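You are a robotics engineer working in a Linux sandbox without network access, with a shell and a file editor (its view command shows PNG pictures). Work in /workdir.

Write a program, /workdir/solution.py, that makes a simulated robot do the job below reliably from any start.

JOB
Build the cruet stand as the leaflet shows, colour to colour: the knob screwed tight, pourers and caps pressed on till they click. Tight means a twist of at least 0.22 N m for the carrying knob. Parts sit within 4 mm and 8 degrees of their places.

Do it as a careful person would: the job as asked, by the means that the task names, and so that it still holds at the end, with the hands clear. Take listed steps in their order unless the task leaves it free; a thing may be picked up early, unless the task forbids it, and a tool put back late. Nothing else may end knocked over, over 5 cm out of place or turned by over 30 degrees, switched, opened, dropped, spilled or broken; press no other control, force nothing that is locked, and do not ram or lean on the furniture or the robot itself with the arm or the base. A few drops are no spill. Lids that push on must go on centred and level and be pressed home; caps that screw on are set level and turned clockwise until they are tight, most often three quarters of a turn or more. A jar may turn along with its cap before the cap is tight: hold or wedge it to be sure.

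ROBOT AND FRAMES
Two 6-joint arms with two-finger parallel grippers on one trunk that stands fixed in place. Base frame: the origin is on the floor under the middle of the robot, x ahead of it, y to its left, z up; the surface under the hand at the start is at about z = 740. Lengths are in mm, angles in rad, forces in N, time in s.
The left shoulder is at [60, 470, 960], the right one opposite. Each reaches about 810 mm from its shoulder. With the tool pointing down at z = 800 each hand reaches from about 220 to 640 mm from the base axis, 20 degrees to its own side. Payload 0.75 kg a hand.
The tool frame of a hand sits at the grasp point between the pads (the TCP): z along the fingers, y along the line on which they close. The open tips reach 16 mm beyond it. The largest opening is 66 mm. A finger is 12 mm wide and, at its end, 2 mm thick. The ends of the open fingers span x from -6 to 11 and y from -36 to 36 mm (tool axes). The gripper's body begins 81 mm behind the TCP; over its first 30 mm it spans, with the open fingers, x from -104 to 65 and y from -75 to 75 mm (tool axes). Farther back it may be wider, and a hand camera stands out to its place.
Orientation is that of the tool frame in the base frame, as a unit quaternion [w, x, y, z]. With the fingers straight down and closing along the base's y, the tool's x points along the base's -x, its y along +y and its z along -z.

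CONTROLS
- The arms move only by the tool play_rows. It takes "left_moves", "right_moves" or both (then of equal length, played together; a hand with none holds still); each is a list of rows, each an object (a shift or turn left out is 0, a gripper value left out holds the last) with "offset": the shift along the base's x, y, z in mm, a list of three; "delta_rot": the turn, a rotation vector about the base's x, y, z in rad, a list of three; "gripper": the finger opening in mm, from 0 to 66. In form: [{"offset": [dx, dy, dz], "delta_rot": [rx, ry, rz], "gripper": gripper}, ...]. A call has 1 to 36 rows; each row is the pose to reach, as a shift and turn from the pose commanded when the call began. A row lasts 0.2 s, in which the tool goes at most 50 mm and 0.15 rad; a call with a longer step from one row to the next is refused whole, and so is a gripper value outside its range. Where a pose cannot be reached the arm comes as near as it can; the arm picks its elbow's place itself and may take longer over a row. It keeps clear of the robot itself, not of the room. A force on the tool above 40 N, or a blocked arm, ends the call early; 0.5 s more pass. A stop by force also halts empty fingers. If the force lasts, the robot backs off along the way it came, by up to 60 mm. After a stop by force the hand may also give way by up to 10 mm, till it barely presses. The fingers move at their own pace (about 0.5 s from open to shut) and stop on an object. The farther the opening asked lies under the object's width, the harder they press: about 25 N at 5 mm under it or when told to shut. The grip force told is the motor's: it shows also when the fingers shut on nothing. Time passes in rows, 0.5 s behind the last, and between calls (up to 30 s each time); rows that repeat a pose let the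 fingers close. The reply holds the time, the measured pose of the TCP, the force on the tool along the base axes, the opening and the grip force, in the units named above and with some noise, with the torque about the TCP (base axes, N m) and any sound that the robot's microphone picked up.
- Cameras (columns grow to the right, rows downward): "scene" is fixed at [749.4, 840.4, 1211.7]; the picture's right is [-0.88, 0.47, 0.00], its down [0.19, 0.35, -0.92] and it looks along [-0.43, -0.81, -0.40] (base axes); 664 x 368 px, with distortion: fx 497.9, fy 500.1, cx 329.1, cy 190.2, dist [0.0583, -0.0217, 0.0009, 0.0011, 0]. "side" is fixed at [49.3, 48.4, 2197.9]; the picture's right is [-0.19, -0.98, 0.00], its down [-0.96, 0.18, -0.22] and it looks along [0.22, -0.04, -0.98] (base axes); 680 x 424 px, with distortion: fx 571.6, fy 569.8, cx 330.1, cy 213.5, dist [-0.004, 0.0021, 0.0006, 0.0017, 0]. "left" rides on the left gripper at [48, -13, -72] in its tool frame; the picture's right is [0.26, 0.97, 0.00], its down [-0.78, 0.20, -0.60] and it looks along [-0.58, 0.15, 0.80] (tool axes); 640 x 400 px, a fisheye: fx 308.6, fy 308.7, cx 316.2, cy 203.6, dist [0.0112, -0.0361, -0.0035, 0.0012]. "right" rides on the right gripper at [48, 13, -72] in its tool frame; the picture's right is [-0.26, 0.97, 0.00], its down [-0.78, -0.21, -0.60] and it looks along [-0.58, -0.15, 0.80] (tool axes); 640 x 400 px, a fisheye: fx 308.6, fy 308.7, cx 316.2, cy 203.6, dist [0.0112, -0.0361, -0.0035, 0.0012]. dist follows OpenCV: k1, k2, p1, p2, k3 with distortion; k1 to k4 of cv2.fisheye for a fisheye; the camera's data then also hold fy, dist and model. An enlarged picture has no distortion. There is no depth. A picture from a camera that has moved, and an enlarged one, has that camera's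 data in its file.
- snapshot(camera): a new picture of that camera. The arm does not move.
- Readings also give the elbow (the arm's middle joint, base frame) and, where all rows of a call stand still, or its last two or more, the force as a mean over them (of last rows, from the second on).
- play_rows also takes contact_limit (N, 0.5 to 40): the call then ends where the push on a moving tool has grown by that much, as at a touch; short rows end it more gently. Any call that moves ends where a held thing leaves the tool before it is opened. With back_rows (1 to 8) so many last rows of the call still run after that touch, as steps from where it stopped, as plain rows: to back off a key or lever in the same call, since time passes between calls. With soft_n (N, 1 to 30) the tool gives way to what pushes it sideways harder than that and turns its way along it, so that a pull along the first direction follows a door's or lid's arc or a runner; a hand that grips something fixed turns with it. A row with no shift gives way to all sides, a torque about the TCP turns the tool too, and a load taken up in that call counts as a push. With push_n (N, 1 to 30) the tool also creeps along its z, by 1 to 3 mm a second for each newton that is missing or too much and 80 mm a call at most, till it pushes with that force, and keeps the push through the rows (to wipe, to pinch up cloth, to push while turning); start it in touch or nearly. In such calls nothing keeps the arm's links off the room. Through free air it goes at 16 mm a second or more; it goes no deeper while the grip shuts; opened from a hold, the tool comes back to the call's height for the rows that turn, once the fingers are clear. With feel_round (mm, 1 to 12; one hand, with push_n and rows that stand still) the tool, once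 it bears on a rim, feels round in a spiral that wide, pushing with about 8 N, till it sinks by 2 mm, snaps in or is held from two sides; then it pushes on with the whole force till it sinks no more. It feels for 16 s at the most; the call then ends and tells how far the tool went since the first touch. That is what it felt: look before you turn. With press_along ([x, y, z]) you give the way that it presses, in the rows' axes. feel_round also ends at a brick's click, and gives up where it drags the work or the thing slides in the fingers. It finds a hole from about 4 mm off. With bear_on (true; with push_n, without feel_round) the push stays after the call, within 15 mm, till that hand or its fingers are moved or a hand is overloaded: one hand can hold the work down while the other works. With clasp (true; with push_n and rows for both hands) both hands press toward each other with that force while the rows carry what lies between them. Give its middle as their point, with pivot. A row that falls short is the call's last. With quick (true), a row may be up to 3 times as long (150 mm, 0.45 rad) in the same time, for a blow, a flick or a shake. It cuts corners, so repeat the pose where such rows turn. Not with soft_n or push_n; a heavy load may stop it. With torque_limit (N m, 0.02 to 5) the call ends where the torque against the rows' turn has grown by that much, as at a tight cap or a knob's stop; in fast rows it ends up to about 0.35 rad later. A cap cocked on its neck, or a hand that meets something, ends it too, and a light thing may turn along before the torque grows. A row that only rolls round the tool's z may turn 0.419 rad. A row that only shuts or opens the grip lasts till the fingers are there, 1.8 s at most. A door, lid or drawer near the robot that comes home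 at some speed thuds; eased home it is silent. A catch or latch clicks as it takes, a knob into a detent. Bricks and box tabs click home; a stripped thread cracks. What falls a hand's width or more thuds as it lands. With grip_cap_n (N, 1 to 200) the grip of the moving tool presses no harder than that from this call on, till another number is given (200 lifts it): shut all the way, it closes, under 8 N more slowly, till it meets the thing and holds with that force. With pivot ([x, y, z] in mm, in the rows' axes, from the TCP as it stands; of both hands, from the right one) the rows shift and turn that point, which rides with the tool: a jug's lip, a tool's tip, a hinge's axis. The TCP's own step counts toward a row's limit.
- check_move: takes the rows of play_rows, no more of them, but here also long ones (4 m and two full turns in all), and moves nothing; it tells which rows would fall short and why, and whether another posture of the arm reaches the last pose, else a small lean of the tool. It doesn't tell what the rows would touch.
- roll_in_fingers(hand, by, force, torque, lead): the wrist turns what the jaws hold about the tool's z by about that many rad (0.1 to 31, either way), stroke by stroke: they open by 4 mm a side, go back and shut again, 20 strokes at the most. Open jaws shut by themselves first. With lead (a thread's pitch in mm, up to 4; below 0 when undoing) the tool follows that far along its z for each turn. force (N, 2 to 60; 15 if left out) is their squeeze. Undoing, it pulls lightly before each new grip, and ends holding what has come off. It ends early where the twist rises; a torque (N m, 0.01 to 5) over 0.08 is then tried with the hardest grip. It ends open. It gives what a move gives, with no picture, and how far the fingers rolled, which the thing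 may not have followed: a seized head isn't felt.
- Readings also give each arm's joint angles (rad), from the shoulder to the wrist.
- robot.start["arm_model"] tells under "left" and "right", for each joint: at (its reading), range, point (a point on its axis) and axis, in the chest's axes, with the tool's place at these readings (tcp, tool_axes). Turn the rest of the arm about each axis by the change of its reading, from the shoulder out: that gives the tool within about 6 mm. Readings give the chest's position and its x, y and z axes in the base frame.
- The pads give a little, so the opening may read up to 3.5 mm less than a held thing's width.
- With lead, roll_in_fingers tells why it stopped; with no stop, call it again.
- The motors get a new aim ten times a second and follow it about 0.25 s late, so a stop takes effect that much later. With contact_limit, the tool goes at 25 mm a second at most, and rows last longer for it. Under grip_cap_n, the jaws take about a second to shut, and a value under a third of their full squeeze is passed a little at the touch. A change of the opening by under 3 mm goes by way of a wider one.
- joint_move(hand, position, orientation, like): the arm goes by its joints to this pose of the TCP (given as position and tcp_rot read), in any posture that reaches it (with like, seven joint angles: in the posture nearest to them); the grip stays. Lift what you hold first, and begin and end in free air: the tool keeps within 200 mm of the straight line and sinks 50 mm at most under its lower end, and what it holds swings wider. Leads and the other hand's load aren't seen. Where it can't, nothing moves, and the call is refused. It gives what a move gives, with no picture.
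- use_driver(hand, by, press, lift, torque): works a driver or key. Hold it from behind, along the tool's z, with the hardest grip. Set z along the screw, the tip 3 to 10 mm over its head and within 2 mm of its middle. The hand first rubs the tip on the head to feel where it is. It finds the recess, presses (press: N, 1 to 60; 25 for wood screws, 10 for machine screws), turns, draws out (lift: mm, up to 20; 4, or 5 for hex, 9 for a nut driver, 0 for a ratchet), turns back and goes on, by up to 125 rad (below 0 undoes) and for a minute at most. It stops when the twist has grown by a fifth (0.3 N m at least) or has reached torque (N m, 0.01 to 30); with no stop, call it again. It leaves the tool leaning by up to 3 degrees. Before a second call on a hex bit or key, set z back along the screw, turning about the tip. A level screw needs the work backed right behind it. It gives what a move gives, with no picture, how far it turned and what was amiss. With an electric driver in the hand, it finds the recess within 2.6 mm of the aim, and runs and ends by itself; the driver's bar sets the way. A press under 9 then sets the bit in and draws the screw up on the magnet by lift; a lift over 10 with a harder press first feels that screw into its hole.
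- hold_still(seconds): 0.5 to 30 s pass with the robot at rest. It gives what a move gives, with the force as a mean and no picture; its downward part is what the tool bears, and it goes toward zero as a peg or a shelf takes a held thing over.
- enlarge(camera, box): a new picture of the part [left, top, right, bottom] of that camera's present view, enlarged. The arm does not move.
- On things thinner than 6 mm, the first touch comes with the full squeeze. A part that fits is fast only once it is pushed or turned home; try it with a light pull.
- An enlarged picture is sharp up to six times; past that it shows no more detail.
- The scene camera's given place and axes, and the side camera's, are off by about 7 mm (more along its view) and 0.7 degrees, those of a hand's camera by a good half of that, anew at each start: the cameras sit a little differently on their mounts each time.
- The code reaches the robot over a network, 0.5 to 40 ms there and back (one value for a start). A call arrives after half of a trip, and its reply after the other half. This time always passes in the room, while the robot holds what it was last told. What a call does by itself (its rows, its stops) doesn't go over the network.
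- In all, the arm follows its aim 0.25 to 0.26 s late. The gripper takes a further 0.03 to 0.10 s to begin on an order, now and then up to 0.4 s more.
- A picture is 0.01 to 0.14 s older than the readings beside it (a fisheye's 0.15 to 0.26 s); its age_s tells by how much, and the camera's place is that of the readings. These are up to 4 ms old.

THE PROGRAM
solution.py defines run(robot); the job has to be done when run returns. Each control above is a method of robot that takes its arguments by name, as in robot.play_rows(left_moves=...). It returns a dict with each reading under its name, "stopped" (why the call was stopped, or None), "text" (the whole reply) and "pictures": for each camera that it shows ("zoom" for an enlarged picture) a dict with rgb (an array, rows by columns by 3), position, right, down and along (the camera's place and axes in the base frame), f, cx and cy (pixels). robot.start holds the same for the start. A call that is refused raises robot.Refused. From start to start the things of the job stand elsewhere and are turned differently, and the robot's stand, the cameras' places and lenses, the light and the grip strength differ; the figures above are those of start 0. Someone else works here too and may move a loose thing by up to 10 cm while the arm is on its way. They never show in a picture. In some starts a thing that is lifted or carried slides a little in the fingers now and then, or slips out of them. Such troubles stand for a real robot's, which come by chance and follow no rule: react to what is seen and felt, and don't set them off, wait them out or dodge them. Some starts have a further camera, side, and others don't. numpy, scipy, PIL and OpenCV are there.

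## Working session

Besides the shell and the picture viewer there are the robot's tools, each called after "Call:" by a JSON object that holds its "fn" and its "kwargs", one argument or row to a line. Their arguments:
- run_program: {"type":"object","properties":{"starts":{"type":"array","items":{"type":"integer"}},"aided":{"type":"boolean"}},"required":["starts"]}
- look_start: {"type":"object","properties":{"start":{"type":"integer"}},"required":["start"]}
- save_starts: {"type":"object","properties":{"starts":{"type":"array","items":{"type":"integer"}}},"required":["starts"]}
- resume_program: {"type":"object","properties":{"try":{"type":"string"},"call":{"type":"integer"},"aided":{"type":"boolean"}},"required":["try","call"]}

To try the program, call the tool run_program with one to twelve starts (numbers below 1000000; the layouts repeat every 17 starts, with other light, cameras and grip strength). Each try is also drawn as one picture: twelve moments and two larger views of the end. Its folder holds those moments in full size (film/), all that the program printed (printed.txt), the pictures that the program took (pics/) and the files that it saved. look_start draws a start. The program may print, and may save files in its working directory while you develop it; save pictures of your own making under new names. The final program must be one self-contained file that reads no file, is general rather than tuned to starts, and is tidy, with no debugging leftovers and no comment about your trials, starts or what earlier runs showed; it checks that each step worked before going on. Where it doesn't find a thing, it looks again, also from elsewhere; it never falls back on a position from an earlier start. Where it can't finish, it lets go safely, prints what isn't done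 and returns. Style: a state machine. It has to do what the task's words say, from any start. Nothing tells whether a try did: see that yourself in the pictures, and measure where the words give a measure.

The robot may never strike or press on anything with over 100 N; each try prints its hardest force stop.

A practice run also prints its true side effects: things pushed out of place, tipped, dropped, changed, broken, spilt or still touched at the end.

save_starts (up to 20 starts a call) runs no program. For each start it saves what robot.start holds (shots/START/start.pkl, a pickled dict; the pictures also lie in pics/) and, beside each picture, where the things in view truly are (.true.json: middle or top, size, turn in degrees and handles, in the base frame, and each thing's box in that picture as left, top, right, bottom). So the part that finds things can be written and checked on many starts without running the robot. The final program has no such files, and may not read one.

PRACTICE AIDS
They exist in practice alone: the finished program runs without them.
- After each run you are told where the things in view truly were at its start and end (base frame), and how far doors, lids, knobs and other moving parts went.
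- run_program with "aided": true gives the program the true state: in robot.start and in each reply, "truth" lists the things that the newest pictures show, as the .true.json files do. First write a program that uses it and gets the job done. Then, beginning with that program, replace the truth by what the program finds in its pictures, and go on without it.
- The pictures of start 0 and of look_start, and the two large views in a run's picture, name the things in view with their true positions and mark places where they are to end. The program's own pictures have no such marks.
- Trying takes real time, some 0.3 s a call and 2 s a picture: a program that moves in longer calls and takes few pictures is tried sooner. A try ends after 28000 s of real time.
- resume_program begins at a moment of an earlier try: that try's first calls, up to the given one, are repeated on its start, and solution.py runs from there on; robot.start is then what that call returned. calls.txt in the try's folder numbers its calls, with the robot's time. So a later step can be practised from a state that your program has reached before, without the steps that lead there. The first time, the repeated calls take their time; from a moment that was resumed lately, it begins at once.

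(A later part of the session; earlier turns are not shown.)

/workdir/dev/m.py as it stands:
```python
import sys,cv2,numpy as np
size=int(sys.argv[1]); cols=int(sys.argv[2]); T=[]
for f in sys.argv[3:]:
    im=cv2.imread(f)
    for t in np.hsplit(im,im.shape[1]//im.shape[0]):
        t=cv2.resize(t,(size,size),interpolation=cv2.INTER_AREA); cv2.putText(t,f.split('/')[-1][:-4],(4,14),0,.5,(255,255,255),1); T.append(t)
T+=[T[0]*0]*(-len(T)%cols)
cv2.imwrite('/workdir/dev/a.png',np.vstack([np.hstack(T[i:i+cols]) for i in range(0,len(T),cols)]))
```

Call:
{"fn": "run_program", "kwargs": {
  "starts": [317,318,319,320,321,322,323,324,325,326,327,328]
}}

```text
start 317: the program ran to its end; ended at 1304 s after 919 calls; force stops 0; side effects: none; picture: runs/033_start317/film.png
truly, at the start (base frame, mm): cruet stand middle [445.0, -12.0, 823.0], turned -85.0 degrees; olive oil cruet middle [275.0, 320.0, 810.0], turned 61.0 degrees; sesame oil cruet middle [414.0, 469.0, 764.0], turned 1.0 degrees; wine vinegar cruet middle [228.0, 150.0, 802.0], turned 3.0 degrees; cider vinegar cruet middle [636.0, 269.0, 802.0], turned 144.0 degrees; beech column middle [466.0, 245.0, 799.0], turned -90.0 degrees; neck guard middle [484.0, -250.0, 756.0], turned -90.0 degrees; beech collar middle [353.0, 294.0, 754.0], turned -173.0 degrees; brass washer middle [321.0, 245.0, 757.0], turned -90.0 degrees; carrying knob middle [299.0, 90.0, 774.0], turned -3.0 degrees; green pourer middle [248.0, -218.0, 768.0], turned 91.0 degrees; yellow pourer middle [346.0, -254.0, 777.0], turned 36.0 degrees; red pourer middle [432.0, -424.0, 768.0], turned -46.0 degrees; blue pourer middle [248.0, -168.0, 768.0], turned 90.0 degrees; green dust cap middle [278.0,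 -322.0, 757.0], turned 62.0 degrees; yellow dust cap middle [383.0, -141.0, 749.0], turned 24.0 degrees
truly, at the end (base frame, mm): cruet stand middle [445.0, -12.0, 823.0], turned -85.0 degrees; olive oil cruet middle [439.0, 48.0, 820.0], turned 140.0 degrees; sesame oil cruet middle [386.0, -18.0, 820.0], turned -156.0 degrees; wine vinegar cruet middle [451.0, -71.0, 820.0], turned 162.0 degrees; cider vinegar cruet middle [506.0, -6.0, 820.0], turned 135.0 degrees; beech column middle [445.0, -12.0, 809.0], turned -65.0 degrees; neck guard middle [446.0, -11.0, 869.0], turned 5.0 degrees; beech collar middle [445.0, -11.0, 883.0], turned -80.0 degrees; brass washer middle [446.0, -12.0, 890.0], turned 31.0 degrees; carrying knob middle [445.0, -12.0, 925.0], turned 71.0 degrees; green pourer middle [439.0, 48.0, 895.0], turned -96.0 degrees; yellow pourer middle [386.0, -18.0, 895.0], turned -88.0 degrees; red pourer middle [451.0, -71.0, 895.0], turned -91.0 degrees; blue pourer middle [506.0, -6.0, 895.0], turned -9.0 degrees; green dust cap middle [439.0, 48.0, 920.0], turned -178.0 degrees; yellow dust cap middle [386.0, -18.0, 920.0], turned -12.0 degrees
The red cruet is in its place.
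The blue cruet is in its place.
The yellow cruet is in its place.
The green cruet is in its place.
The column is in its place.
The guard is in its place.
The collar is in its place.
The washer is in its place.
The knob has taken a twist of 0.39 N m.
The knob is in its place.
The blue pourer is in its place.
The green pourer is in its place.
The red pourer is in its place.
The yellow pourer is in its place.
The blue cap is in its place.
The green cap is in its place.
The red cap is in its place.
The yellow cap is in its place.

start 318: the program ran to its end; ended at 1444 s after 1059 calls; force stops 0; side effects: none; picture: runs/033_start318/film.png
truly, at the start (base frame, mm): cruet stand middle [499.0, -74.0, 823.0], turned -2.0 degrees; olive oil cruet middle [461.0, 304.0, 810.0], turned -136.0 degrees; sesame oil cruet middle [348.0, -133.0, 802.0], turned -80.0 degrees; wine vinegar cruet middle [594.0, 281.0, 810.0], turned 56.0 degrees; cider vinegar cruet middle [445.0, 141.0, 810.0], turned 168.0 degrees; beech column middle [516.0, 195.0, 799.0], turned -90.0 degrees; neck guard middle [575.0, -412.0, 756.0], turned 15.0 degrees; beech collar middle [444.0, 60.0, 752.0], turned -160.0 degrees; brass washer middle [371.0, 195.0, 757.0], turned -90.0 degrees; carrying knob middle [342.0, 301.0, 782.0], turned -94.0 degrees; green pourer middle [338.0, -307.0, 776.0], turned -41.0 degrees; yellow pourer middle [427.0, -396.0, 776.0], turned -158.0 degrees; red pourer middle [298.0, -423.0, 768.0], turned -142.0 degrees; blue pourer middle [284.0, -482.0, 768.0], turned 39.0 degrees; green dust cap middle [358.0, -207.0, 757.0], turned -173.0 degrees; yellow dust cap middle [334.0, -515.0, 747.0], turned -165.0 degrees
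truly, at the end (base frame, mm): cruet stand middle [499.0, -74.0, 823.0], turned -2.0 degrees; olive oil cruet middle [439.0, -71.0, 820.0], turned -81.0 degrees; sesame oil cruet middle [497.0, -134.0, 820.0], turned -88.0 degrees; wine vinegar cruet middle [559.0, -77.0, 820.0], turned 64.0 degrees; cider vinegar cruet middle [502.0, -14.0, 820.0], turned -138.0 degrees; beech column middle [499.0, -74.0, 809.0], turned 134.0 degrees; neck guard middle [500.0, -74.0, 869.0], turned 87.0 degrees; beech collar middle [499.0, -74.0, 883.0], turned -143.0 degrees; brass washer middle [499.0, -74.0, 890.0], turned 14.0 degrees; carrying knob middle [499.0, -74.0, 925.0], turned -28.0 degrees; green pourer middle [439.0, -71.0, 895.0], turned 129.0 degrees; yellow pourer middle [497.0, -134.0, 895.0], turned -25.0 degrees; red pourer middle [559.0, -77.0, 895.0], turned 166.0 degrees; blue pourer middle [502.0, -14.0, 895.0], turned -179.0 degrees; green dust cap middle [439.0, -71.0, 920.0], turned 178.0 degrees; yellow dust cap middle [497.0, -134.0, 920.0], turned 106.0 degrees
The yellow cruet is in its place.
Setback: the red cruet cannot be put on as it is held
The red cruet is in its place.
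Setback: stopped in row 7 (left hand): the held thing left the tool; the commanded pose is now the measured one
The green cruet is in its place.
The blue cruet is in its place.
The column is in its place.
The guard is in its place.
The collar is in its place.
The washer is in its place.
The knob has taken a twist of 0.48 N m.
The knob is in its place.
The red pourer is in its place.
The blue pourer is in its place.
The yellow pourer is in its place.
The green pourer is in its place.
The red cap is in its place.
The blue cap is in its place.
The yellow cap is in its place.
The green cap is in its place.

start 319: the program ran to its end; ended at 1289 s after 915 calls; force stops 0; side effects: none; picture: runs/033_start319/film.png
truly, at the start (base frame, mm): cruet stand middle [428.0, 30.0, 823.0], turned -91.0 degrees; olive oil cruet middle [753.0, 280.0, 802.0], turned 51.0 degrees; sesame oil cruet middle [580.0, 85.0, 802.0], turned -58.0 degrees; wine vinegar cruet middle [594.0, 459.0, 802.0], turned 171.0 degrees; cider vinegar cruet middle [586.0, -17.0, 802.0], turned -13.0 degrees; beech column middle [516.0, 295.0, 799.0], turned -90.0 degrees; neck guard middle [534.0, -200.0, 756.0], turned -90.0 degrees; beech collar middle [626.0, 386.0, 752.0], turned 57.0 degrees; brass washer middle [371.0, 295.0, 757.0], turned -90.0 degrees; carrying knob middle [442.0, 407.0, 782.0], turned -128.0 degrees; green pourer middle [502.0, -322.0, 776.0], turned -32.0 degrees; yellow pourer middle [436.0, -401.0, 768.0], turned -179.0 degrees; red pourer middle [445.0, -314.0, 776.0], turned 62.0 degrees; blue pourer middle [354.0, -237.0, 776.0], turned 82.0 degrees; green dust cap middle [293.0, -232.0, 749.0], turned 107.0 degrees; yellow dust cap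 middle [309.0, -102.0, 749.0], turned 99.0 degrees
truly, at the end (base frame, mm): cruet stand middle [428.0, 30.0, 823.0], turned -91.0 degrees; olive oil cruet middle [428.0, 90.0, 820.0], turned -39.0 degrees; sesame oil cruet middle [368.0, 32.0, 820.0], turned -17.0 degrees; wine vinegar cruet middle [427.0, -30.0, 820.0], turned 101.0 degrees; cider vinegar cruet middle [488.0, 28.0, 820.0], turned 20.0 degrees; beech column middle [428.0, 30.0, 809.0], turned 139.0 degrees; neck guard middle [428.0, 29.0, 869.0], turned -2.0 degrees; beech collar middle [428.0, 30.0, 883.0], turned -13.0 degrees; brass washer middle [428.0, 30.0, 890.0], turned 150.0 degrees; carrying knob middle [428.0, 30.0, 925.0], turned 59.0 degrees; green pourer middle [428.0, 90.0, 895.0], turned -127.0 degrees; yellow pourer middle [368.0, 32.0, 895.0], turned 118.0 degrees; red pourer middle [427.0, -30.0, 895.0], turned -71.0 degrees; blue pourer middle [488.0, 28.0, 895.0], turned -118.0 degrees; green dust cap middle [428.0, 90.0, 920.0], turned -149.0 degrees; yellow dust cap middle [368.0, 32.0, 920.0], turned 142.0 degrees
The red cruet is in its place.
The blue cruet is in its place.
The yellow cruet is in its place.
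The green cruet is in its place.
The column is in its place.
The guard is in its place.
The collar is in its place.
The washer is in its place.
The knob has taken a twist of 0.53 N m.
The knob is in its place.
The green pourer is in its place.
The blue pourer is in its place.
The yellow pourer is in its place.
The red pourer is in its place.
The green cap is in its place.
The blue cap is in its place.
The yellow cap is in its place.
The red cap is in its place.
Setback: no free way for the right arm

start 320: the program ran to its end; ended at 1281 s after 909 calls; force stops 0; side effects: none; picture: runs/033_start320/film.png
truly, at the start (base frame, mm): cruet stand middle [439.0, -70.0, 823.0], turned 7.0 degrees; olive oil cruet middle [489.0, 305.0, 810.0], turned 8.0 degrees; sesame oil cruet middle [368.0, 411.0, 764.0], turned 0.0 degrees; wine vinegar cruet middle [477.0, 85.0, 810.0], turned 14.0 degrees; cider vinegar cruet middle [617.0, -115.0, 802.0], turned 4.0 degrees; beech column middle [516.0, 195.0, 799.0], turned -90.0 degrees; neck guard middle [534.0, -300.0, 756.0], turned -90.0 degrees; beech collar middle [443.0, 196.0, 754.0], turned -141.0 degrees; brass washer middle [371.0, 195.0, 757.0], turned -90.0 degrees; carrying knob middle [579.0, 82.0, 782.0], turned -171.0 degrees; green pourer middle [291.0, -195.0, 768.0], turned -83.0 degrees; yellow pourer middle [281.0, -39.0, 768.0], turned -160.0 degrees; red pourer middle [302.0, -298.0, 768.0], turned 72.0 degrees; blue pourer middle [367.0, -363.0, 776.0], turned 55.0 degrees; green dust cap middle [472.0, -439.0, 757.0], turned 123.0 degrees; yellow dust cap middle [309.0, -240.0, 747.0], turned -86.0 degrees
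truly, at the end (base frame, mm): cruet stand middle [438.0, -70.0, 823.0], turned 6.0 degrees; olive oil cruet middle [379.0, -76.0, 820.0], turned -109.0 degrees; sesame oil cruet middle [445.0, -129.0, 820.0], turned 154.0 degrees; wine vinegar cruet middle [499.0, -64.0, 820.0], turned -85.0 degrees; cider vinegar cruet middle [432.0, -10.0, 820.0], turned -58.0 degrees; beech column middle [438.0, -69.0, 809.0], turned 157.0 degrees; neck guard middle [438.0, -69.0, 869.0], turned -84.0 degrees; beech collar middle [438.0, -69.0, 883.0], turned 92.0 degrees; brass washer middle [438.0, -69.0, 890.0], turned 159.0 degrees; carrying knob middle [438.0, -70.0, 925.0], turned 108.0 degrees; green pourer middle [379.0, -76.0, 895.0], turned 25.0 degrees; yellow pourer middle [445.0, -129.0, 895.0], turned 106.0 degrees; red pourer middle [499.0, -64.0, 895.0], turned -15.0 degrees; blue pourer middle [432.0, -10.0, 895.0], turned 162.0 degrees; green dust cap middle [379.0, -76.0, 920.0], turned 164.0 degrees; yellow dust cap middle [445.0, -129.0, 920.0], turned -91.0 degrees
The yellow cruet is in its place.
The red cruet is in its place.
The green cruet is in its place.
The blue cruet is in its place.
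The column is in its place.
The guard is in its place.
The collar is in its place.
The washer is in its place.
The knob has taken a twist of 0.40 N m.
The knob is in its place.
The red pourer is in its place.
The blue pourer is in its place.
The yellow pourer is in its place.
The green pourer is in its place.
The red cap is in its place.
The blue cap is in its place.
The yellow cap is in its place.
The green cap is in its place.

start 321: the program ran to its end; ended at 1333 s after 966 calls; force stops 0; side effects: none; picture: runs/033_start321/film.png
truly, at the start (base frame, mm): cruet stand middle [502.0, 12.0, 823.0], turned -88.0 degrees; olive oil cruet middle [499.0, 349.0, 810.0], turned 171.0 degrees; sesame oil cruet middle [398.0, 176.0, 810.0], turned 25.0 degrees; wine vinegar cruet middle [707.0, 358.0, 764.0], turned -92.0 degrees; cider vinegar cruet middle [531.0, 179.0, 810.0], turned -90.0 degrees; beech column middle [516.0, 295.0, 799.0], turned -90.0 degrees; neck guard middle [534.0, -200.0, 756.0], turned -90.0 degrees; beech collar middle [406.0, 421.0, 754.0], turned -65.0 degrees; brass washer middle [371.0, 295.0, 757.0], turned -90.0 degrees; carrying knob middle [424.0, 322.0, 782.0], turned -143.0 degrees; green pourer middle [456.0, -408.0, 768.0], turned 2.0 degrees; yellow pourer middle [335.0, 14.0, 768.0], turned -175.0 degrees; red pourer middle [298.0, -284.0, 768.0], turned -88.0 degrees; blue pourer middle [325.0, 61.0, 768.0], turned -33.0 degrees; green dust cap middle [330.0, -233.0, 757.0], turned -45.0 degrees; yellow dust cap middle [341.0, -165.0, 757.0], turned 150.0 degrees
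truly, at the end (base frame, mm): cruet stand middle [502.0, 13.0, 823.0], turned -88.0 degrees; olive oil cruet middle [499.0, 73.0, 820.0], turned -158.0 degrees; sesame oil cruet middle [443.0, 10.0, 820.0], turned 85.0 degrees; wine vinegar cruet middle [504.0, -47.0, 820.0], turned 11.0 degrees; cider vinegar cruet middle [563.0, 15.0, 820.0], turned 159.0 degrees; beech column middle [502.0, 13.0, 809.0], turned -84.0 degrees; neck guard middle [502.0, 13.0, 869.0], turned 2.0 degrees; beech collar middle [502.0, 13.0, 883.0], turned 122.0 degrees; brass washer middle [502.0, 13.0, 890.0], turned 132.0 degrees; carrying knob middle [502.0, 13.0, 925.0], turned -87.0 degrees; green pourer middle [499.0, 73.0, 895.0], turned -113.0 degrees; yellow pourer middle [443.0, 10.0, 895.0], turned -130.0 degrees; red pourer middle [504.0, -47.0, 895.0], turned 137.0 degrees; blue pourer middle [563.0, 15.0, 895.0], turned 22.0 degrees; green dust cap middle [499.0, 73.0, 920.0], turned 92.0 degrees; yellow dust cap middle [443.0, 10.0, 920.0], turned 23.0 degrees
The red cruet is in its place.
The blue cruet is in its place.
The yellow cruet is in its place.
The green cruet is in its place.
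The column is in its place.
The guard is in its place.
The collar is in its place.
The washer is in its place.
The knob has taken a twist of 0.38 N m.
The knob is in its place.
The blue pourer is in its place.
The green pourer is in its place.
The red pourer is in its place.
The yellow pourer is in its place.
The blue cap is in its place.
The green cap is in its place.
The yellow cap is in its place.
The red cap is in its place.

start 322: the program ran to its end; ended at 1285 s after 920 calls; force stops 0; side effects: none; picture: runs/033_start322/film.png
truly, at the start (base frame, mm): cruet stand middle [474.0, 1.0, 823.0], turned -91.0 degrees; olive oil cruet middle [314.0, 356.0, 810.0], turned 141.0 degrees; sesame oil cruet middle [246.0, 210.0, 802.0], turned -66.0 degrees; wine vinegar cruet middle [540.0, 167.0, 810.0], turned 34.0 degrees; cider vinegar cruet middle [699.0, 334.0, 802.0], turned -115.0 degrees; beech column middle [466.0, 245.0, 799.0], turned -90.0 degrees; neck guard middle [484.0, -250.0, 756.0], turned -90.0 degrees; beech collar middle [391.0, 256.0, 754.0], turned -118.0 degrees; brass washer middle [321.0, 245.0, 757.0], turned -90.0 degrees; carrying knob middle [287.0, 104.0, 774.0], turned 18.0 degrees; green pourer middle [433.0, -443.0, 768.0], turned 70.0 degrees; yellow pourer middle [462.0, -390.0, 776.0], turned -49.0 degrees; red pourer middle [248.0, -372.0, 768.0], turned 89.0 degrees; blue pourer middle [326.0, -174.0, 776.0], turned 18.0 degrees; green dust cap middle [376.0, -536.0, 749.0], turned 140.0 degrees; yellow dust cap middle [334.0, -260.0, 757.0], turned -15.0 degrees
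truly, at the end (base frame, mm): cruet stand middle [474.0, 1.0, 823.0], turned -91.0 degrees; olive oil cruet middle [474.0, 61.0, 820.0], turned -155.0 degrees; sesame oil cruet middle [414.0, 1.0, 820.0], turned 50.0 degrees; wine vinegar cruet middle [474.0, -59.0, 820.0], turned -1.0 degrees; cider vinegar cruet middle [534.0, 0.0, 820.0], turned -155.0 degrees; beech column middle [474.0, 1.0, 809.0], turned -80.0 degrees; neck guard middle [473.0, 1.0, 869.0], turned -1.0 degrees; beech collar middle [474.0, 1.0, 883.0], turned -66.0 degrees; brass washer middle [474.0, 1.0, 890.0], turned 107.0 degrees; carrying knob middle [474.0, 1.0, 925.0], turned 84.0 degrees; green pourer middle [474.0, 61.0, 895.0], turned -27.0 degrees; yellow pourer middle [414.0, 1.0, 895.0], turned 95.0 degrees; red pourer middle [474.0, -59.0, 895.0], turned -37.0 degrees; blue pourer middle [534.0, 0.0, 895.0], turned -66.0 degrees; green dust cap middle [474.0, 61.0, 920.0], turned -13.0 degrees; yellow dust cap middle [414.0, 1.0, 920.0], turned -162.0 degrees
The red cruet is in its place.
The blue cruet is in its place.
The yellow cruet is in its place.
The green cruet is in its place.
The column is in its place.
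The guard is in its place.
The collar is in its place.
The washer is in its place.
The knob has taken a twist of 0.57 N m.
The knob is in its place.
The green pourer is in its place.
The blue pourer is in its place.
The yellow pourer is in its place.
The red pourer is in its place.
The green cap is in its place.
The blue cap is in its place.
The yellow cap is in its place.
The red cap is in its place.

start 323: the program ran to its end; ended at 1316 s after 951 calls; force stops 0; side effects: none; picture: runs/033_start323/film.png
truly, at the start (base frame, mm): cruet stand middle [436.0, 30.0, 823.0], turned -90.0 degrees; olive oil cruet middle [567.0, 406.0, 810.0], turned -167.0 degrees; sesame oil cruet middle [290.0, 372.0, 810.0], turned 30.0 degrees; wine vinegar cruet middle [486.0, 454.0, 802.0], turned -69.0 degrees; cider vinegar cruet middle [555.0, 245.0, 810.0], turned -159.0 degrees; beech column middle [466.0, 295.0, 799.0], turned -90.0 degrees; neck guard middle [491.0, -218.0, 756.0], turned -93.0 degrees; beech collar middle [275.0, 226.0, 754.0], turned -108.0 degrees; brass washer middle [321.0, 295.0, 757.0], turned -90.0 degrees; carrying knob middle [250.0, 97.0, 774.0], turned -106.0 degrees; green pourer middle [309.0, 53.0, 768.0], turned 175.0 degrees; yellow pourer middle [319.0, -250.0, 761.0], turned 116.0 degrees; red pourer middle [303.0, -369.0, 776.0], turned 47.0 degrees; blue pourer middle [302.0, -63.0, 768.0], turned -39.0 degrees; green dust cap middle [415.0, -359.0, 757.0], turned 57.0 degrees; yellow dust cap middle [246.0, -235.0, 749.0], turned 146.0 degrees
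truly, at the end (base frame, mm): cruet stand middle [436.0, 30.0, 823.0], turned -90.0 degrees; olive oil cruet middle [435.0, 90.0, 820.0], turned 156.0 degrees; sesame oil cruet middle [377.0, 30.0, 820.0], turned -151.0 degrees; wine vinegar cruet middle [436.0, -30.0, 820.0], turned 24.0 degrees; cider vinegar cruet middle [497.0, 29.0, 820.0], turned -155.0 degrees; beech column middle [436.0, 29.0, 809.0], turned -77.0 degrees; neck guard middle [436.0, 29.0, 869.0], turned 0.0 degrees; beech collar middle [436.0, 29.0, 883.0], turned -29.0 degrees; brass washer middle [436.0, 29.0, 890.0], turned 27.0 degrees; carrying knob middle [436.0, 30.0, 925.0], turned -18.0 degrees; green pourer middle [435.0, 90.0, 895.0], turned 116.0 degrees; yellow pourer middle [377.0, 30.0, 895.0], turned -90.0 degrees; red pourer middle [436.0, -30.0, 895.0], turned -75.0 degrees; blue pourer middle [497.0, 29.0, 895.0], turned -77.0 degrees; green dust cap middle [435.0, 90.0, 920.0], turned 176.0 degrees; yellow dust cap middle [377.0, 30.0, 920.0], turned 32.0 degrees
The red cruet is in its place.
The blue cruet is in its place.
The yellow cruet is in its place.
The green cruet is in its place.
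The column is in its place.
The guard is in its place.
The collar is in its place.
The washer is in its place.
The knob has taken a twist of 0.38 N m.
The knob is in its place.
The green pourer is in its place.
The blue pourer is in its place.
The yellow pourer is in its place.
The red pourer is in its place.
The green cap is in its place.
The blue cap is in its place.
The yellow cap is in its place.
The red cap is in its place.

start 324: the program ran to its end; ended at 1424 s after 998 calls; force stops 0; side effects: none; picture: runs/033_start324/film.png
truly, at the start (base frame, mm): cruet stand middle [513.0, 20.0, 823.0], turned -8.0 degrees; olive oil cruet middle [496.0, 464.0, 802.0], turned 67.0 degrees; sesame oil cruet middle [295.0, 231.0, 802.0], turned 53.0 degrees; wine vinegar cruet middle [609.0, 407.0, 810.0], turned -128.0 degrees; cider vinegar cruet middle [489.0, 229.0, 810.0], turned 24.0 degrees; beech column middle [516.0, 295.0, 799.0], turned -90.0 degrees; neck guard middle [534.0, -200.0, 756.0], turned -90.0 degrees; beech collar middle [333.0, 90.0, 746.0], turned 33.0 degrees; brass washer middle [371.0, 295.0, 757.0], turned -90.0 degrees; carrying knob middle [381.0, 415.0, 782.0], turned 50.0 degrees; green pourer middle [486.0, -380.0, 768.0], turned -69.0 degrees; yellow pourer middle [302.0, -78.0, 768.0], turned -150.0 degrees; red pourer middle [301.0, -382.0, 768.0], turned -130.0 degrees; blue pourer middle [290.0, -273.0, 768.0], turned 45.0 degrees; green dust cap middle [403.0, -122.0, 757.0], turned -39.0 degrees; yellow dust cap middle [369.0, -389.0, 749.0], turned 107.0 degrees
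truly, at the end (base frame, mm): cruet stand middle [514.0, 20.0, 823.0], turned -8.0 degrees; olive oil cruet middle [454.0, 29.0, 820.0], turned 91.0 degrees; sesame oil cruet middle [505.0, -40.0, 820.0], turned -161.0 degrees; wine vinegar cruet middle [573.0, 11.0, 820.0], turned 72.0 degrees; cider vinegar cruet middle [522.0, 80.0, 820.0], turned -14.0 degrees; beech column middle [514.0, 20.0, 809.0], turned -154.0 degrees; neck guard middle [514.0, 20.0, 869.0], turned -9.0 degrees; beech collar middle [514.0, 20.0, 883.0], turned 132.0 degrees; brass washer middle [513.0, 20.0, 890.0], turned 111.0 degrees; carrying knob middle [514.0, 20.0, 925.0], turned -130.0 degrees; green pourer middle [454.0, 29.0, 895.0], turned -110.0 degrees; yellow pourer middle [505.0, -40.0, 895.0], turned 102.0 degrees; red pourer middle [573.0, 11.0, 895.0], turned -158.0 degrees; blue pourer middle [522.0, 80.0, 895.0], turned 179.0 degrees; green dust cap middle [454.0, 29.0, 920.0], turned 80.0 degrees; yellow dust cap middle [505.0, -40.0, 920.0], turned 12.0 degrees
The red cruet is in its place.
The yellow cruet is in its place.
The blue cruet is in its place.
The green cruet is in its place.
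The column is in its place.
The guard is in its place.
The collar is in its place.
The washer is in its place.
Setback: the knob is not tight yet
The knob has taken a twist of 0.39 N m.
The knob is in its place.
The blue pourer is in its place.
The red pourer is in its place.
The green pourer is in its place.
The yellow pourer is in its place.
The blue cap is in its place.
The red cap is in its place.
The green cap is in its place.
The yellow cap is in its place.

start 325: the program ran to its end; ended at 1305 s after 939 calls; force stops 0; side effects: none; picture: runs/033_start325/film.png
truly, at the start (base frame, mm): cruet stand middle [447.0, -52.0, 823.0], turned 88.0 degrees; olive oil cruet middle [367.0, 405.0, 764.0], turned 5.0 degrees; sesame oil cruet middle [490.0, 101.0, 810.0], turned 89.0 degrees; wine vinegar cruet middle [700.0, 312.0, 764.0], turned -90.0 degrees; cider vinegar cruet middle [547.0, 251.0, 810.0], turned 82.0 degrees; beech column middle [516.0, 195.0, 799.0], turned -90.0 degrees; neck guard middle [505.0, -326.0, 756.0], turned -2.0 degrees; beech collar middle [600.0, 158.0, 754.0], turned 97.0 degrees; brass washer middle [371.0, 195.0, 757.0], turned -90.0 degrees; carrying knob middle [596.0, -13.0, 774.0], turned 148.0 degrees; green pourer middle [365.0, -377.0, 776.0], turned 175.0 degrees; yellow pourer middle [295.0, -140.0, 768.0], turned -138.0 degrees; red pourer middle [283.0, -303.0, 768.0], turned 32.0 degrees; blue pourer middle [405.0, -500.0, 768.0], turned 164.0 degrees; green dust cap middle [317.0, -495.0, 749.0], turned 85.0 degrees; yellow dust cap middle [555.0, -490.0, 749.0], turned -3.0 degrees
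truly, at the end (base frame, mm): cruet stand middle [447.0, -52.0, 823.0], turned 88.0 degrees; olive oil cruet middle [445.0, -113.0, 820.0], turned -150.0 degrees; sesame oil cruet middle [507.0, -55.0, 820.0], turned -9.0 degrees; wine vinegar cruet middle [449.0, 8.0, 820.0], turned 153.0 degrees; cider vinegar cruet middle [387.0, -50.0, 820.0], turned 103.0 degrees; beech column middle [447.0, -52.0, 809.0], turned -87.0 degrees; neck guard middle [447.0, -52.0, 869.0], turned -2.0 degrees; beech collar middle [447.0, -52.0, 883.0], turned 86.0 degrees; brass washer middle [447.0, -52.0, 890.0], turned 0.0 degrees; carrying knob middle [447.0, -52.0, 925.0], turned 134.0 degrees; green pourer middle [445.0, -113.0, 895.0], turned 129.0 degrees; yellow pourer middle [507.0, -55.0, 895.0], turned 151.0 degrees; red pourer middle [449.0, 8.0, 895.0], turned -141.0 degrees; blue pourer middle [387.0, -50.0, 895.0], turned 98.0 degrees; green dust cap middle [445.0, -113.0, 920.0], turned 134.0 degrees; yellow dust cap middle [507.0, -55.0, 920.0], turned 5.0 degrees
The green cruet is in its place.
The yellow cruet is in its place.
The blue cruet is in its place.
The red cruet is in its place.
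The column is in its place.
The guard is in its place.
The collar is in its place.
The washer is in its place.
The knob has taken a twist of 0.44 N m.
The knob is in its place.
The red pourer is in its place.
The yellow pourer is in its place.
The blue pourer is in its place.
The green pourer is in its place.
The red cap is in its place.
The yellow cap is in its place.
The blue cap is in its place.
The green cap is in its place.

start 326: the program ran to its end; ended at 1338 s after 965 calls; force stops 0; side effects: none; picture: runs/033_start326/film.png
truly, at the start (base frame, mm): cruet stand middle [459.0, -5.0, 823.0], turned -87.0 degrees; olive oil cruet middle [243.0, 352.0, 802.0], turned -87.0 degrees; sesame oil cruet middle [383.0, 229.0, 810.0], turned -114.0 degrees; wine vinegar cruet middle [539.0, 414.0, 802.0], turned -16.0 degrees; cider vinegar cruet middle [339.0, 345.0, 810.0], turned -159.0 degrees; beech column middle [466.0, 245.0, 799.0], turned -90.0 degrees; neck guard middle [484.0, -250.0, 756.0], turned -90.0 degrees; beech collar middle [507.0, 352.0, 754.0], turned 89.0 degrees; brass washer middle [321.0, 245.0, 757.0], turned -90.0 degrees; carrying knob middle [529.0, 275.0, 782.0], turned -98.0 degrees; green pourer middle [436.0, -406.0, 776.0], turned -26.0 degrees; yellow pourer middle [300.0, -183.0, 776.0], turned -62.0 degrees; red pourer middle [304.0, -484.0, 768.0], turned -6.0 degrees; blue pourer middle [303.0, -455.0, 761.0], turned 8.0 degrees; green dust cap middle [278.0, -333.0, 757.0], turned 57.0 degrees; yellow dust cap middle [451.0, -352.0, 757.0], turned -134.0 degrees
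truly, at the end (base frame, mm): cruet stand middle [461.0, -9.0, 823.0], turned -92.0 degrees; olive oil cruet middle [462.0, 52.0, 820.0], turned -4.0 degrees; sesame oil cruet middle [401.0, -7.0, 820.0], turned -47.0 degrees; wine vinegar cruet middle [458.0, -69.0, 820.0], turned 56.0 degrees; cider vinegar cruet middle [520.0, -11.0, 820.0], turned -98.0 degrees; beech column middle [460.0, -9.0, 809.0], turned -73.0 degrees; neck guard middle [460.0, -9.0, 869.0], turned -2.0 degrees; beech collar middle [460.0, -8.0, 883.0], turned -20.0 degrees; brass washer middle [460.0, -8.0, 890.0], turned 99.0 degrees; carrying knob middle [461.0, -9.0, 925.0], turned -84.0 degrees; green pourer middle [462.0, 52.0, 895.0], turned -120.0 degrees; yellow pourer middle [401.0, -7.0, 895.0], turned -165.0 degrees; red pourer middle [458.0, -69.0, 895.0], turned -98.0 degrees; blue pourer middle [520.0, -11.0, 895.0], turned -167.0 degrees; green dust cap middle [462.0, 52.0, 920.0], turned -155.0 degrees; yellow dust cap middle [401.0, -7.0, 920.0], turned 98.0 degrees
The red cruet is in its place.
The blue cruet is in its place.
The yellow cruet is in its place.
The green cruet is in its place.
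The column is in its place.
The guard is in its place.
The collar is in its place.
The washer is in its place.
The knob has taken a twist of 0.40 N m.
The knob is in its place.
The green pourer is in its place.
The blue pourer is in its place.
The yellow pourer is in its place.
The red pourer is in its place.
The green cap is in its place.
The blue cap is in its place.
The yellow cap is in its place.
The red cap is in its place.

start 327: the program ran to its end; ended at 1396 s after 972 calls; force stops 0; side effects: none; picture: runs/033_start327/film.png
truly, at the start (base frame, mm): cruet stand middle [478.0, -23.0, 823.0], turned -92.0 degrees; olive oil cruet middle [440.0, 461.0, 764.0], turned 0.0 degrees; sesame oil cruet middle [437.0, 131.0, 810.0], turned -33.0 degrees; wine vinegar cruet middle [534.0, 197.0, 810.0], turned 66.0 degrees; cider vinegar cruet middle [516.0, 471.0, 764.0], turned -177.0 degrees; beech column middle [466.0, 245.0, 799.0], turned -90.0 degrees; neck guard middle [484.0, -250.0, 756.0], turned -90.0 degrees; beech collar middle [354.0, 384.0, 751.0], turned -38.0 degrees; brass washer middle [321.0, 245.0, 757.0], turned -90.0 degrees; carrying knob middle [248.0, 324.0, 774.0], turned -167.0 degrees; green pourer middle [278.0, -355.0, 776.0], turned -51.0 degrees; yellow pourer middle [276.0, 43.0, 768.0], turned 151.0 degrees; red pourer middle [453.0, -360.0, 776.0], turned 110.0 degrees; blue pourer middle [350.0, -304.0, 777.0], turned 135.0 degrees; green dust cap middle [258.0, -210.0, 747.0], turned -90.0 degrees; yellow dust cap middle [477.0, -445.0, 749.0], turned 34.0 degrees
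truly, at the end (base frame, mm): cruet stand middle [475.0, -24.0, 823.0], turned -94.0 degrees; olive oil cruet middle [479.0, 36.0, 820.0], turned -163.0 degrees; sesame oil cruet middle [416.0, -20.0, 820.0], turned -42.0 degrees; wine vinegar cruet middle [470.0, -84.0, 820.0], turned 160.0 degrees; cider vinegar cruet middle [535.0, -30.0, 820.0], turned 76.0 degrees; beech column middle [475.0, -25.0, 809.0], turned 125.0 degrees; neck guard middle [475.0, -25.0, 869.0], turned -5.0 degrees; beech collar middle [475.0, -25.0, 883.0], turned -143.0 degrees; brass washer middle [475.0, -25.0, 890.0], turned 67.0 degrees; carrying knob middle [475.0, -24.0, 925.0], turned -65.0 degrees; green pourer middle [479.0, 36.0, 895.0], turned 41.0 degrees; yellow pourer middle [416.0, -20.0, 895.0], turned -117.0 degrees; red pourer middle [470.0, -84.0, 895.0], turned -114.0 degrees; blue pourer middle [535.0, -30.0, 895.0], turned 71.0 degrees; green dust cap middle [479.0, 36.0, 920.0], turned 127.0 degrees; yellow dust cap middle [416.0, -20.0, 920.0], turned -77.0 degrees
The red cruet is in its place.
The blue cruet is in its place.
The yellow cruet is in its place.
The green cruet is in its place.
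The column is in its place.
The guard is in its place.
The collar is in its place.
The washer is in its place.
Setback: the knob is not tight yet
The knob has taken a twist of 0.44 N m.
The knob is in its place.
The green pourer is in its place.
The blue pourer is in its place.
The yellow pourer is in its place.
The red pourer is in its place.
The green cap is in its place.
The blue cap is in its place.
The yellow cap is in its place.
The red cap is in its place.

start 328: the program ran to its end; ended at 1292 s after 951 calls; force stops 0; side effects: none; picture: runs/033_start328/film.png
truly, at the start (base frame, mm): cruet stand middle [497.0, 0.0, 823.0], turned -93.0 degrees; olive oil cruet middle [386.0, 318.0, 810.0], turned 57.0 degrees; sesame oil cruet middle [592.0, 366.0, 810.0], turned 126.0 degrees; wine vinegar cruet middle [422.0, 413.0, 802.0], turned -112.0 degrees; cider vinegar cruet middle [603.0, 238.0, 810.0], turned -126.0 degrees; beech column middle [516.0, 245.0, 799.0], turned -90.0 degrees; neck guard middle [526.0, -212.0, 756.0], turned 174.0 degrees; beech collar middle [361.0, 201.0, 754.0], turned 91.0 degrees; brass washer middle [371.0, 245.0, 757.0], turned -90.0 degrees; carrying knob middle [510.0, 412.0, 774.0], turned 171.0 degrees; green pourer middle [435.0, -439.0, 768.0], turned 105.0 degrees; yellow pourer middle [296.0, -111.0, 768.0], turned 150.0 degrees; red pourer middle [514.0, -411.0, 776.0], turned 168.0 degrees; blue pourer middle [384.0, -454.0, 768.0], turned -20.0 degrees; green dust cap middle [356.0, -358.0, 757.0], turned 143.0 degrees; yellow dust cap middle [529.0, -506.0, 749.0], turned 96.0 degrees
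truly, at the end (base frame, mm): cruet stand middle [497.0, 0.0, 823.0], turned -93.0 degrees; olive oil cruet middle [500.0, 61.0, 820.0], turned 143.0 degrees; sesame oil cruet middle [438.0, 3.0, 820.0], turned 89.0 degrees; wine vinegar cruet middle [493.0, -60.0, 820.0], turned -18.0 degrees; cider vinegar cruet middle [556.0, -3.0, 820.0], turned 87.0 degrees; beech column middle [497.0, 0.0, 809.0], turned 6.0 degrees; neck guard middle [496.0, 0.0, 869.0], turned -93.0 degrees; beech collar middle [497.0, 0.0, 883.0], turned -44.0 degrees; brass washer middle [497.0, 0.0, 890.0], turned 94.0 degrees; carrying knob middle [497.0, 0.0, 925.0], turned -165.0 degrees; green pourer middle [500.0, 61.0, 895.0], turned 6.0 degrees; yellow pourer middle [438.0, 3.0, 895.0], turned -179.0 degrees; red pourer middle [493.0, -60.0, 895.0], turned -65.0 degrees; blue pourer middle [556.0, -3.0, 895.0], turned -61.0 degrees; green dust cap middle [500.0, 61.0, 920.0], turned -113.0 degrees; yellow dust cap middle [438.0, 3.0, 920.0], turned -112.0 degrees
The blue cruet is in its place.
The red cruet is in its place.
The green cruet is in its place.
The yellow cruet is in its place.
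The column is in its place.
The guard is in its place.
The collar is in its place.
The washer is in its place.
The knob has taken a twist of 0.40 N m.
The knob is in its place.
The green pourer is in its place.
The blue pourer is in its place.
The yellow pourer is in its place.
The red pourer is in its place.
The green cap is in its place.
The blue cap is in its place.
Setback: no free way for the right arm
The yellow cap is in its place.
The red cap is in its place.
```

```bash
cd /workdir; F=""; for s in $(seq 317 328); do F="$F runs/033_start$s/pics/$(ls runs/033_start$s/pics | grep 'zoom.png' | sort -n | tail -1)"; done; python dev/m.py 420 4 $F
```

```text
(no output)
```

View /workdir/dev/a.png

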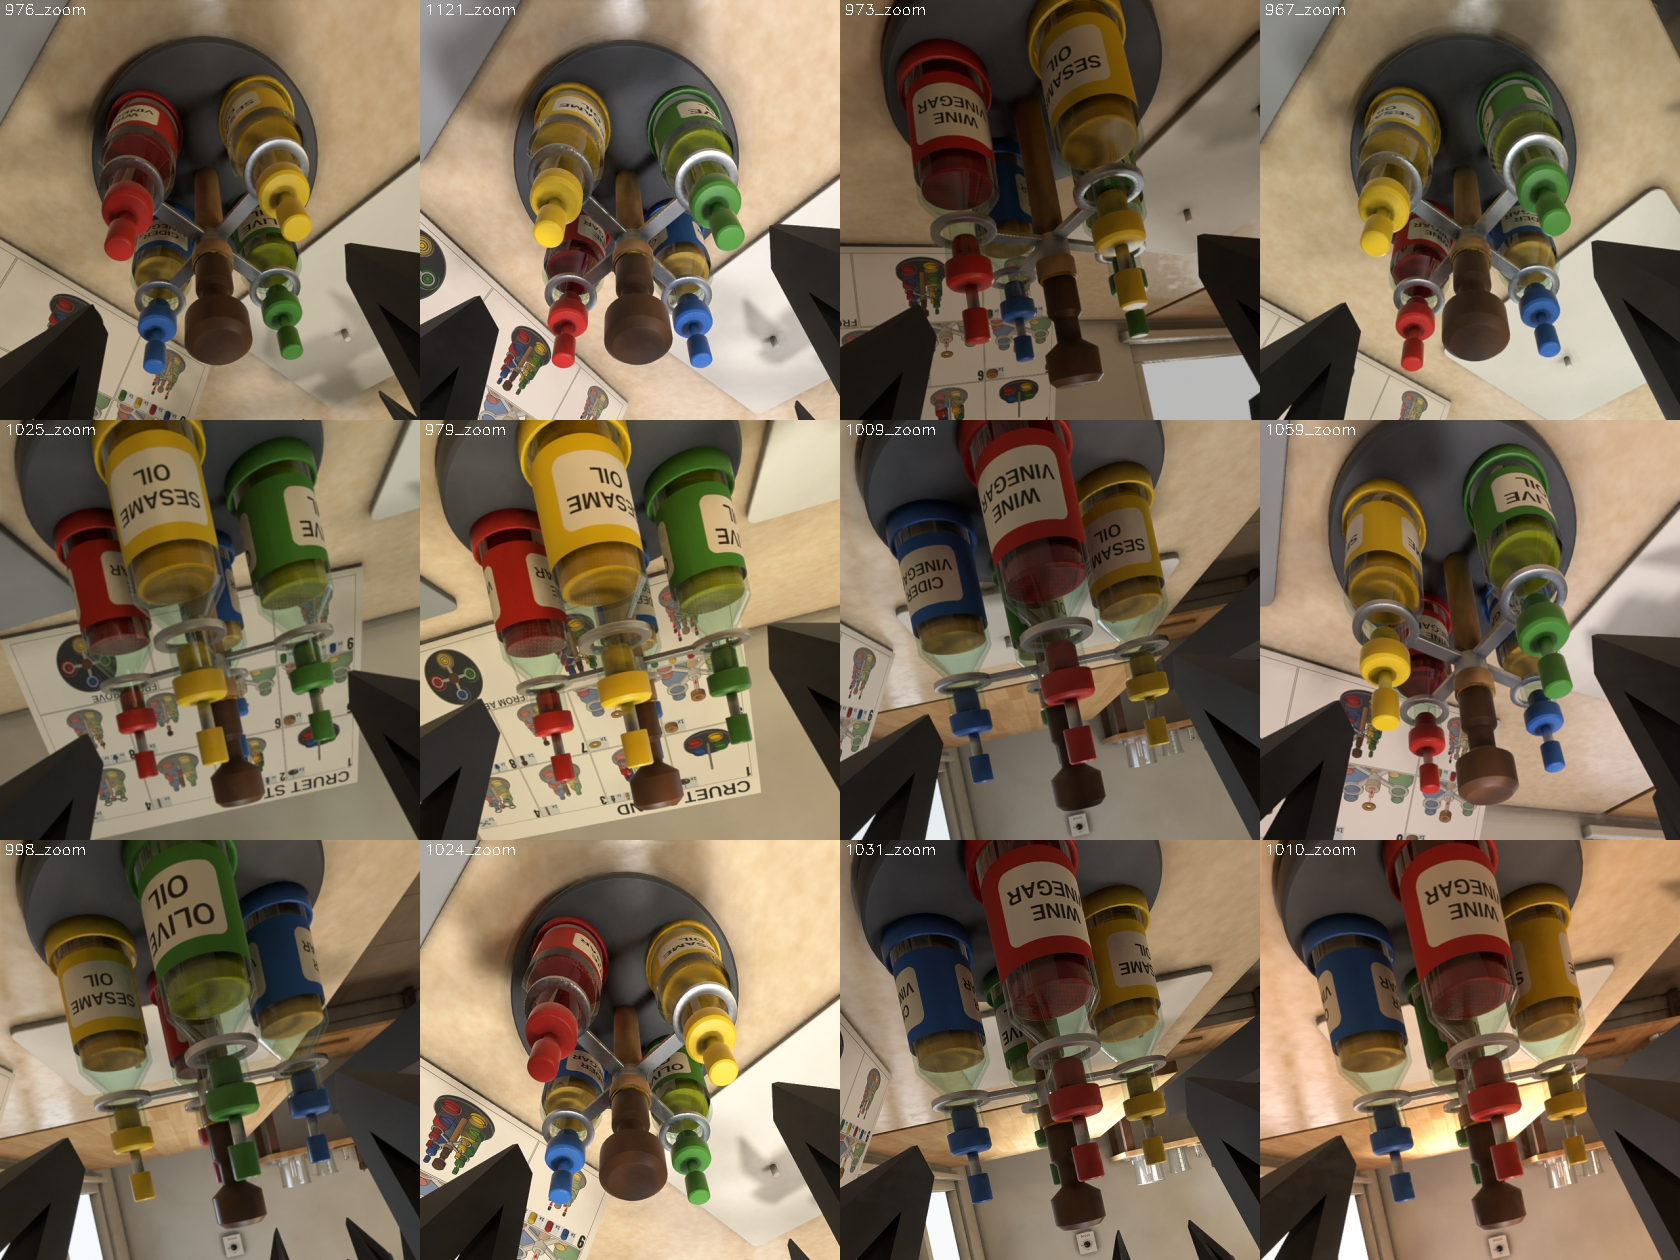

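```bash
cd /workdir; F=""; for s in 321 322 325; do F="$F runs/033_start$s/pics/$(ls runs/033_start$s/pics | grep 'zoom.png' | sort -n | tail -2 | head -1)"; done; python dev/m.py 480 3 $F; grep -c "not tight" runs/0{26,27,28,29,30,31,32}*/printed.txt | grep -v ":0"; head -3 runs/033_start324/calls.txt | cut -c1-300; grep -n -i "stopped\|torque\|left the tool" runs/033_start318/calls.txt | cut -c1-200 | head -30
```

```text
runs/027_start279/printed.txt:1
runs/027_start281/printed.txt:1
runs/029_start297/printed.txt:1
1 1.5 s joint_move
2 3.0 s joint_move
3 4.3 s joint_move
```

View /workdir/dev/a.png

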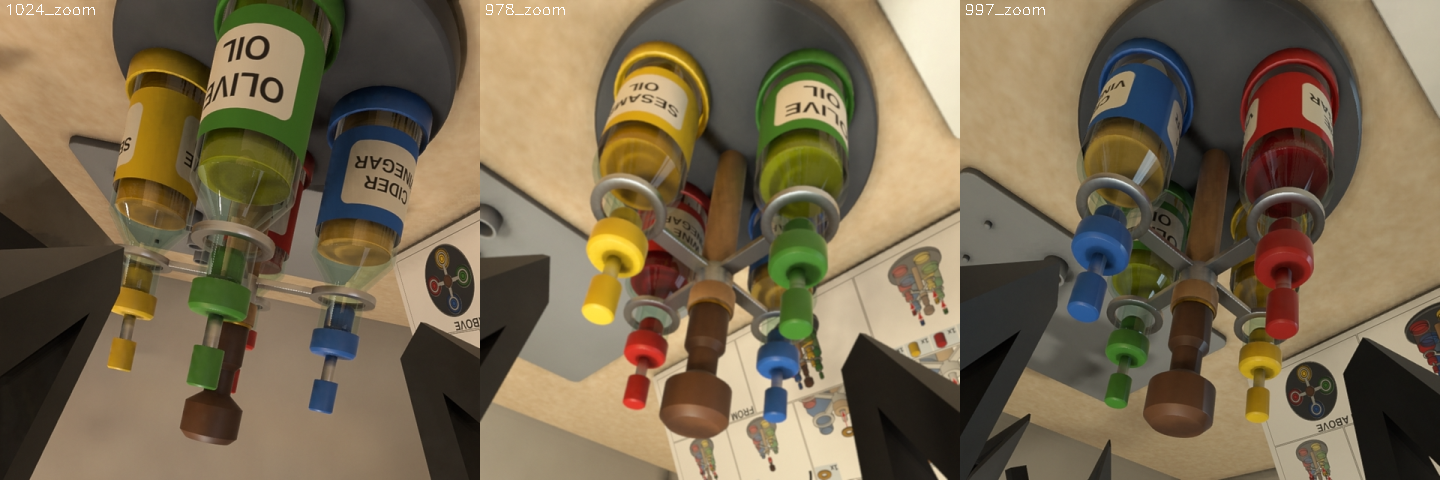

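```bash
cd /workdir; grep -n "joint_move" runs/033_start318/calls.txt | awk -F: '$1>95{print $2}' | tr '\n' ';' | cut -c1-900; echo; grep -B22 -A3 "not tight" runs/027_start279/log.txt | cut -c1-170 | grep -v " twist (" | tail -20; echo; grep "stroke\|twists\|not tight\|checked" runs/027_start279/log.txt | awk '$1>600 && $1<900' | cut -c1-120 | sed -n 1,60p
```

```text
219 255.6 s joint_move;220 256.3 s joint_move;685 966.8 s joint_move;686 967.5 s joint_move;

 495  681.5 stroke 160 [-2.6 -1.2  0.4] 0.12
 498  690.2 closed 32.6 32.5 34
 499  695.9 stroke 160 [-2.  -1.4  0.5] 0.11
 502  704.5 closed 32.9 32.9 34
 503  710.2 stroke 160 [-2.  -1.7  0.7] 0.21
 506  718.2 closed 32.3 33.1 34
 507  725.8 stroke 160 [-1.9 -1.3  0.4] 0.1
 510  733.9 closed 32.7 32.8 34
 511  735.3 !! play_rows ['stopped in row 4 (right hand): the torque grew by the amount asked; the commanded pose is now the measured one']
 513  736.8 == TIGHTEN knob real 1312
 517  747.9 twister r0.0 l70 h108 w0
 519  755.5 twister l0.0 l36 h-60 w0
 526  768.5 twists 0.05 [0.38, 0.38] [0.43]
 530  774.3 twists 0.05 [0.38, 0.38, 0.39] [0.43, 0.39]
 534  780.0 twists 0.04 [0.38, 0.38, 0.39, 0.4] [0.43, 0.39, 0.44]
 536  789.5 SETBACK the knob is not tight yet
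 536  789.5 == RECOVER knob real 1357
 536  789.5 == CHOOSE knob real 1357
 536  789.5 == COME_BACK knob real 1357

 637  998.7 checked [-0.  -0.  -1.6] 0.14
 680 1055.0 checked [-0.3  0.2 -1.5] 0.54
 720 1103.2 checked [-0.2 -0.3 -1.7] 0.58
 760 1152.9 checked [ 0.  -1.  -1.7] 0.09
 802 1215.0 checked [ 0.   0.  -0.4] 0.22
 843 1268.9 checked [ 0.1  0.2 -0.4] 0.74
 884 1322.4 checked [ 0.1  0.1 -0.3] 0.29
```

```bash
cd /workdir; sed -n 205,262p runs/033_start318/calls.txt | awk '{printf "%s:%s ", $1, substr($4,1,4)}'; echo; ls runs/033_start318/pics | grep png | sort -n | awk -F_ '$1>205 && $1<290{printf "%s ",$1}'; echo; for s in $(seq 317 328); do echo -n "$s: "; grep "joint_move" runs/033_start$s/calls.txt | awk '$1>95{printf "%s ",$1}'; echo; done; sed -n '/not tight/,$p' runs/027_start279/log.txt | head -40 | grep "stroke\|twists\|checked\|!!" | cut -c1-130
```

```text
205:hold 206:enla 207:play 208:hold 209:enla 210:play 211:play 212:play 213:play 214:play 215:play 216:hold 217:enla 218:play 219:join 220:join 221:play 222:play 223:play 224:play 225:play 226:hold 227:enla 228:play 229:hold 230:enla 231:play 232:hold 233:enla 234:play 235:hold 236:enla 237:play 238:hold 239:enla 240:play 241:hold 242:enla 243:play 244:hold 245:enla 246:play 247:hold 248:enla 249:play 250:hold 251:enla 252:play 253:hold 254:enla 255:play 256:hold 257:enla 258:play 259:hold 260:enla 261:play 262:hold 
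206 215 216 221 222 230 231 234 238 246 258 261 264 267 271 274 277 280 283 287 
317: 549 550 
318: 219 220 685 686 
319: 539 540 
320: 541 542 
321: 585 586 
322: 548 549 
323: 576 577 
324: 559 560 595 596 
325: 568 569 
326: 525 526 595 596 
327: 551 552 591 592 
328: 574 575 
 543  799.5 checked [-0.5 -0.3 -3.1] 0.38
 547  812.1 stroke 160 [-2.2 -0.9 -0. ] 0.21
 551  828.2 stroke 160 [-1.9 -1.9  0.3] 0.15
 555  843.2 stroke 160 [-2.6 -1.5  0.8] 0.12
 559  858.6 stroke 160 [-1.7 -1.7  0.7] 0.11
 563  873.8 stroke 160 [-2.6 -1.5  0.7] 0.11
 567  887.8 stroke 160 [-2.2 -1.6  1.1] 0.44
 571  897.1 !! play_rows ['stopped in row 3 (right hand): the torque grew by the amount asked; the commanded pose is now the measu
 586  930.2 twists 0.58 [0.38, 0.38] [0.96]
 595  949.5 checked [-0.6 -0.1  0.1] 0.37
```

```bash
cd /workdir; python dev/m.py 400 4 $(for n in 234 238 246 258 261 264 267 271; do echo runs/033_start318/pics/${n}_zoom.png; done)
```

```text
(no output)
```

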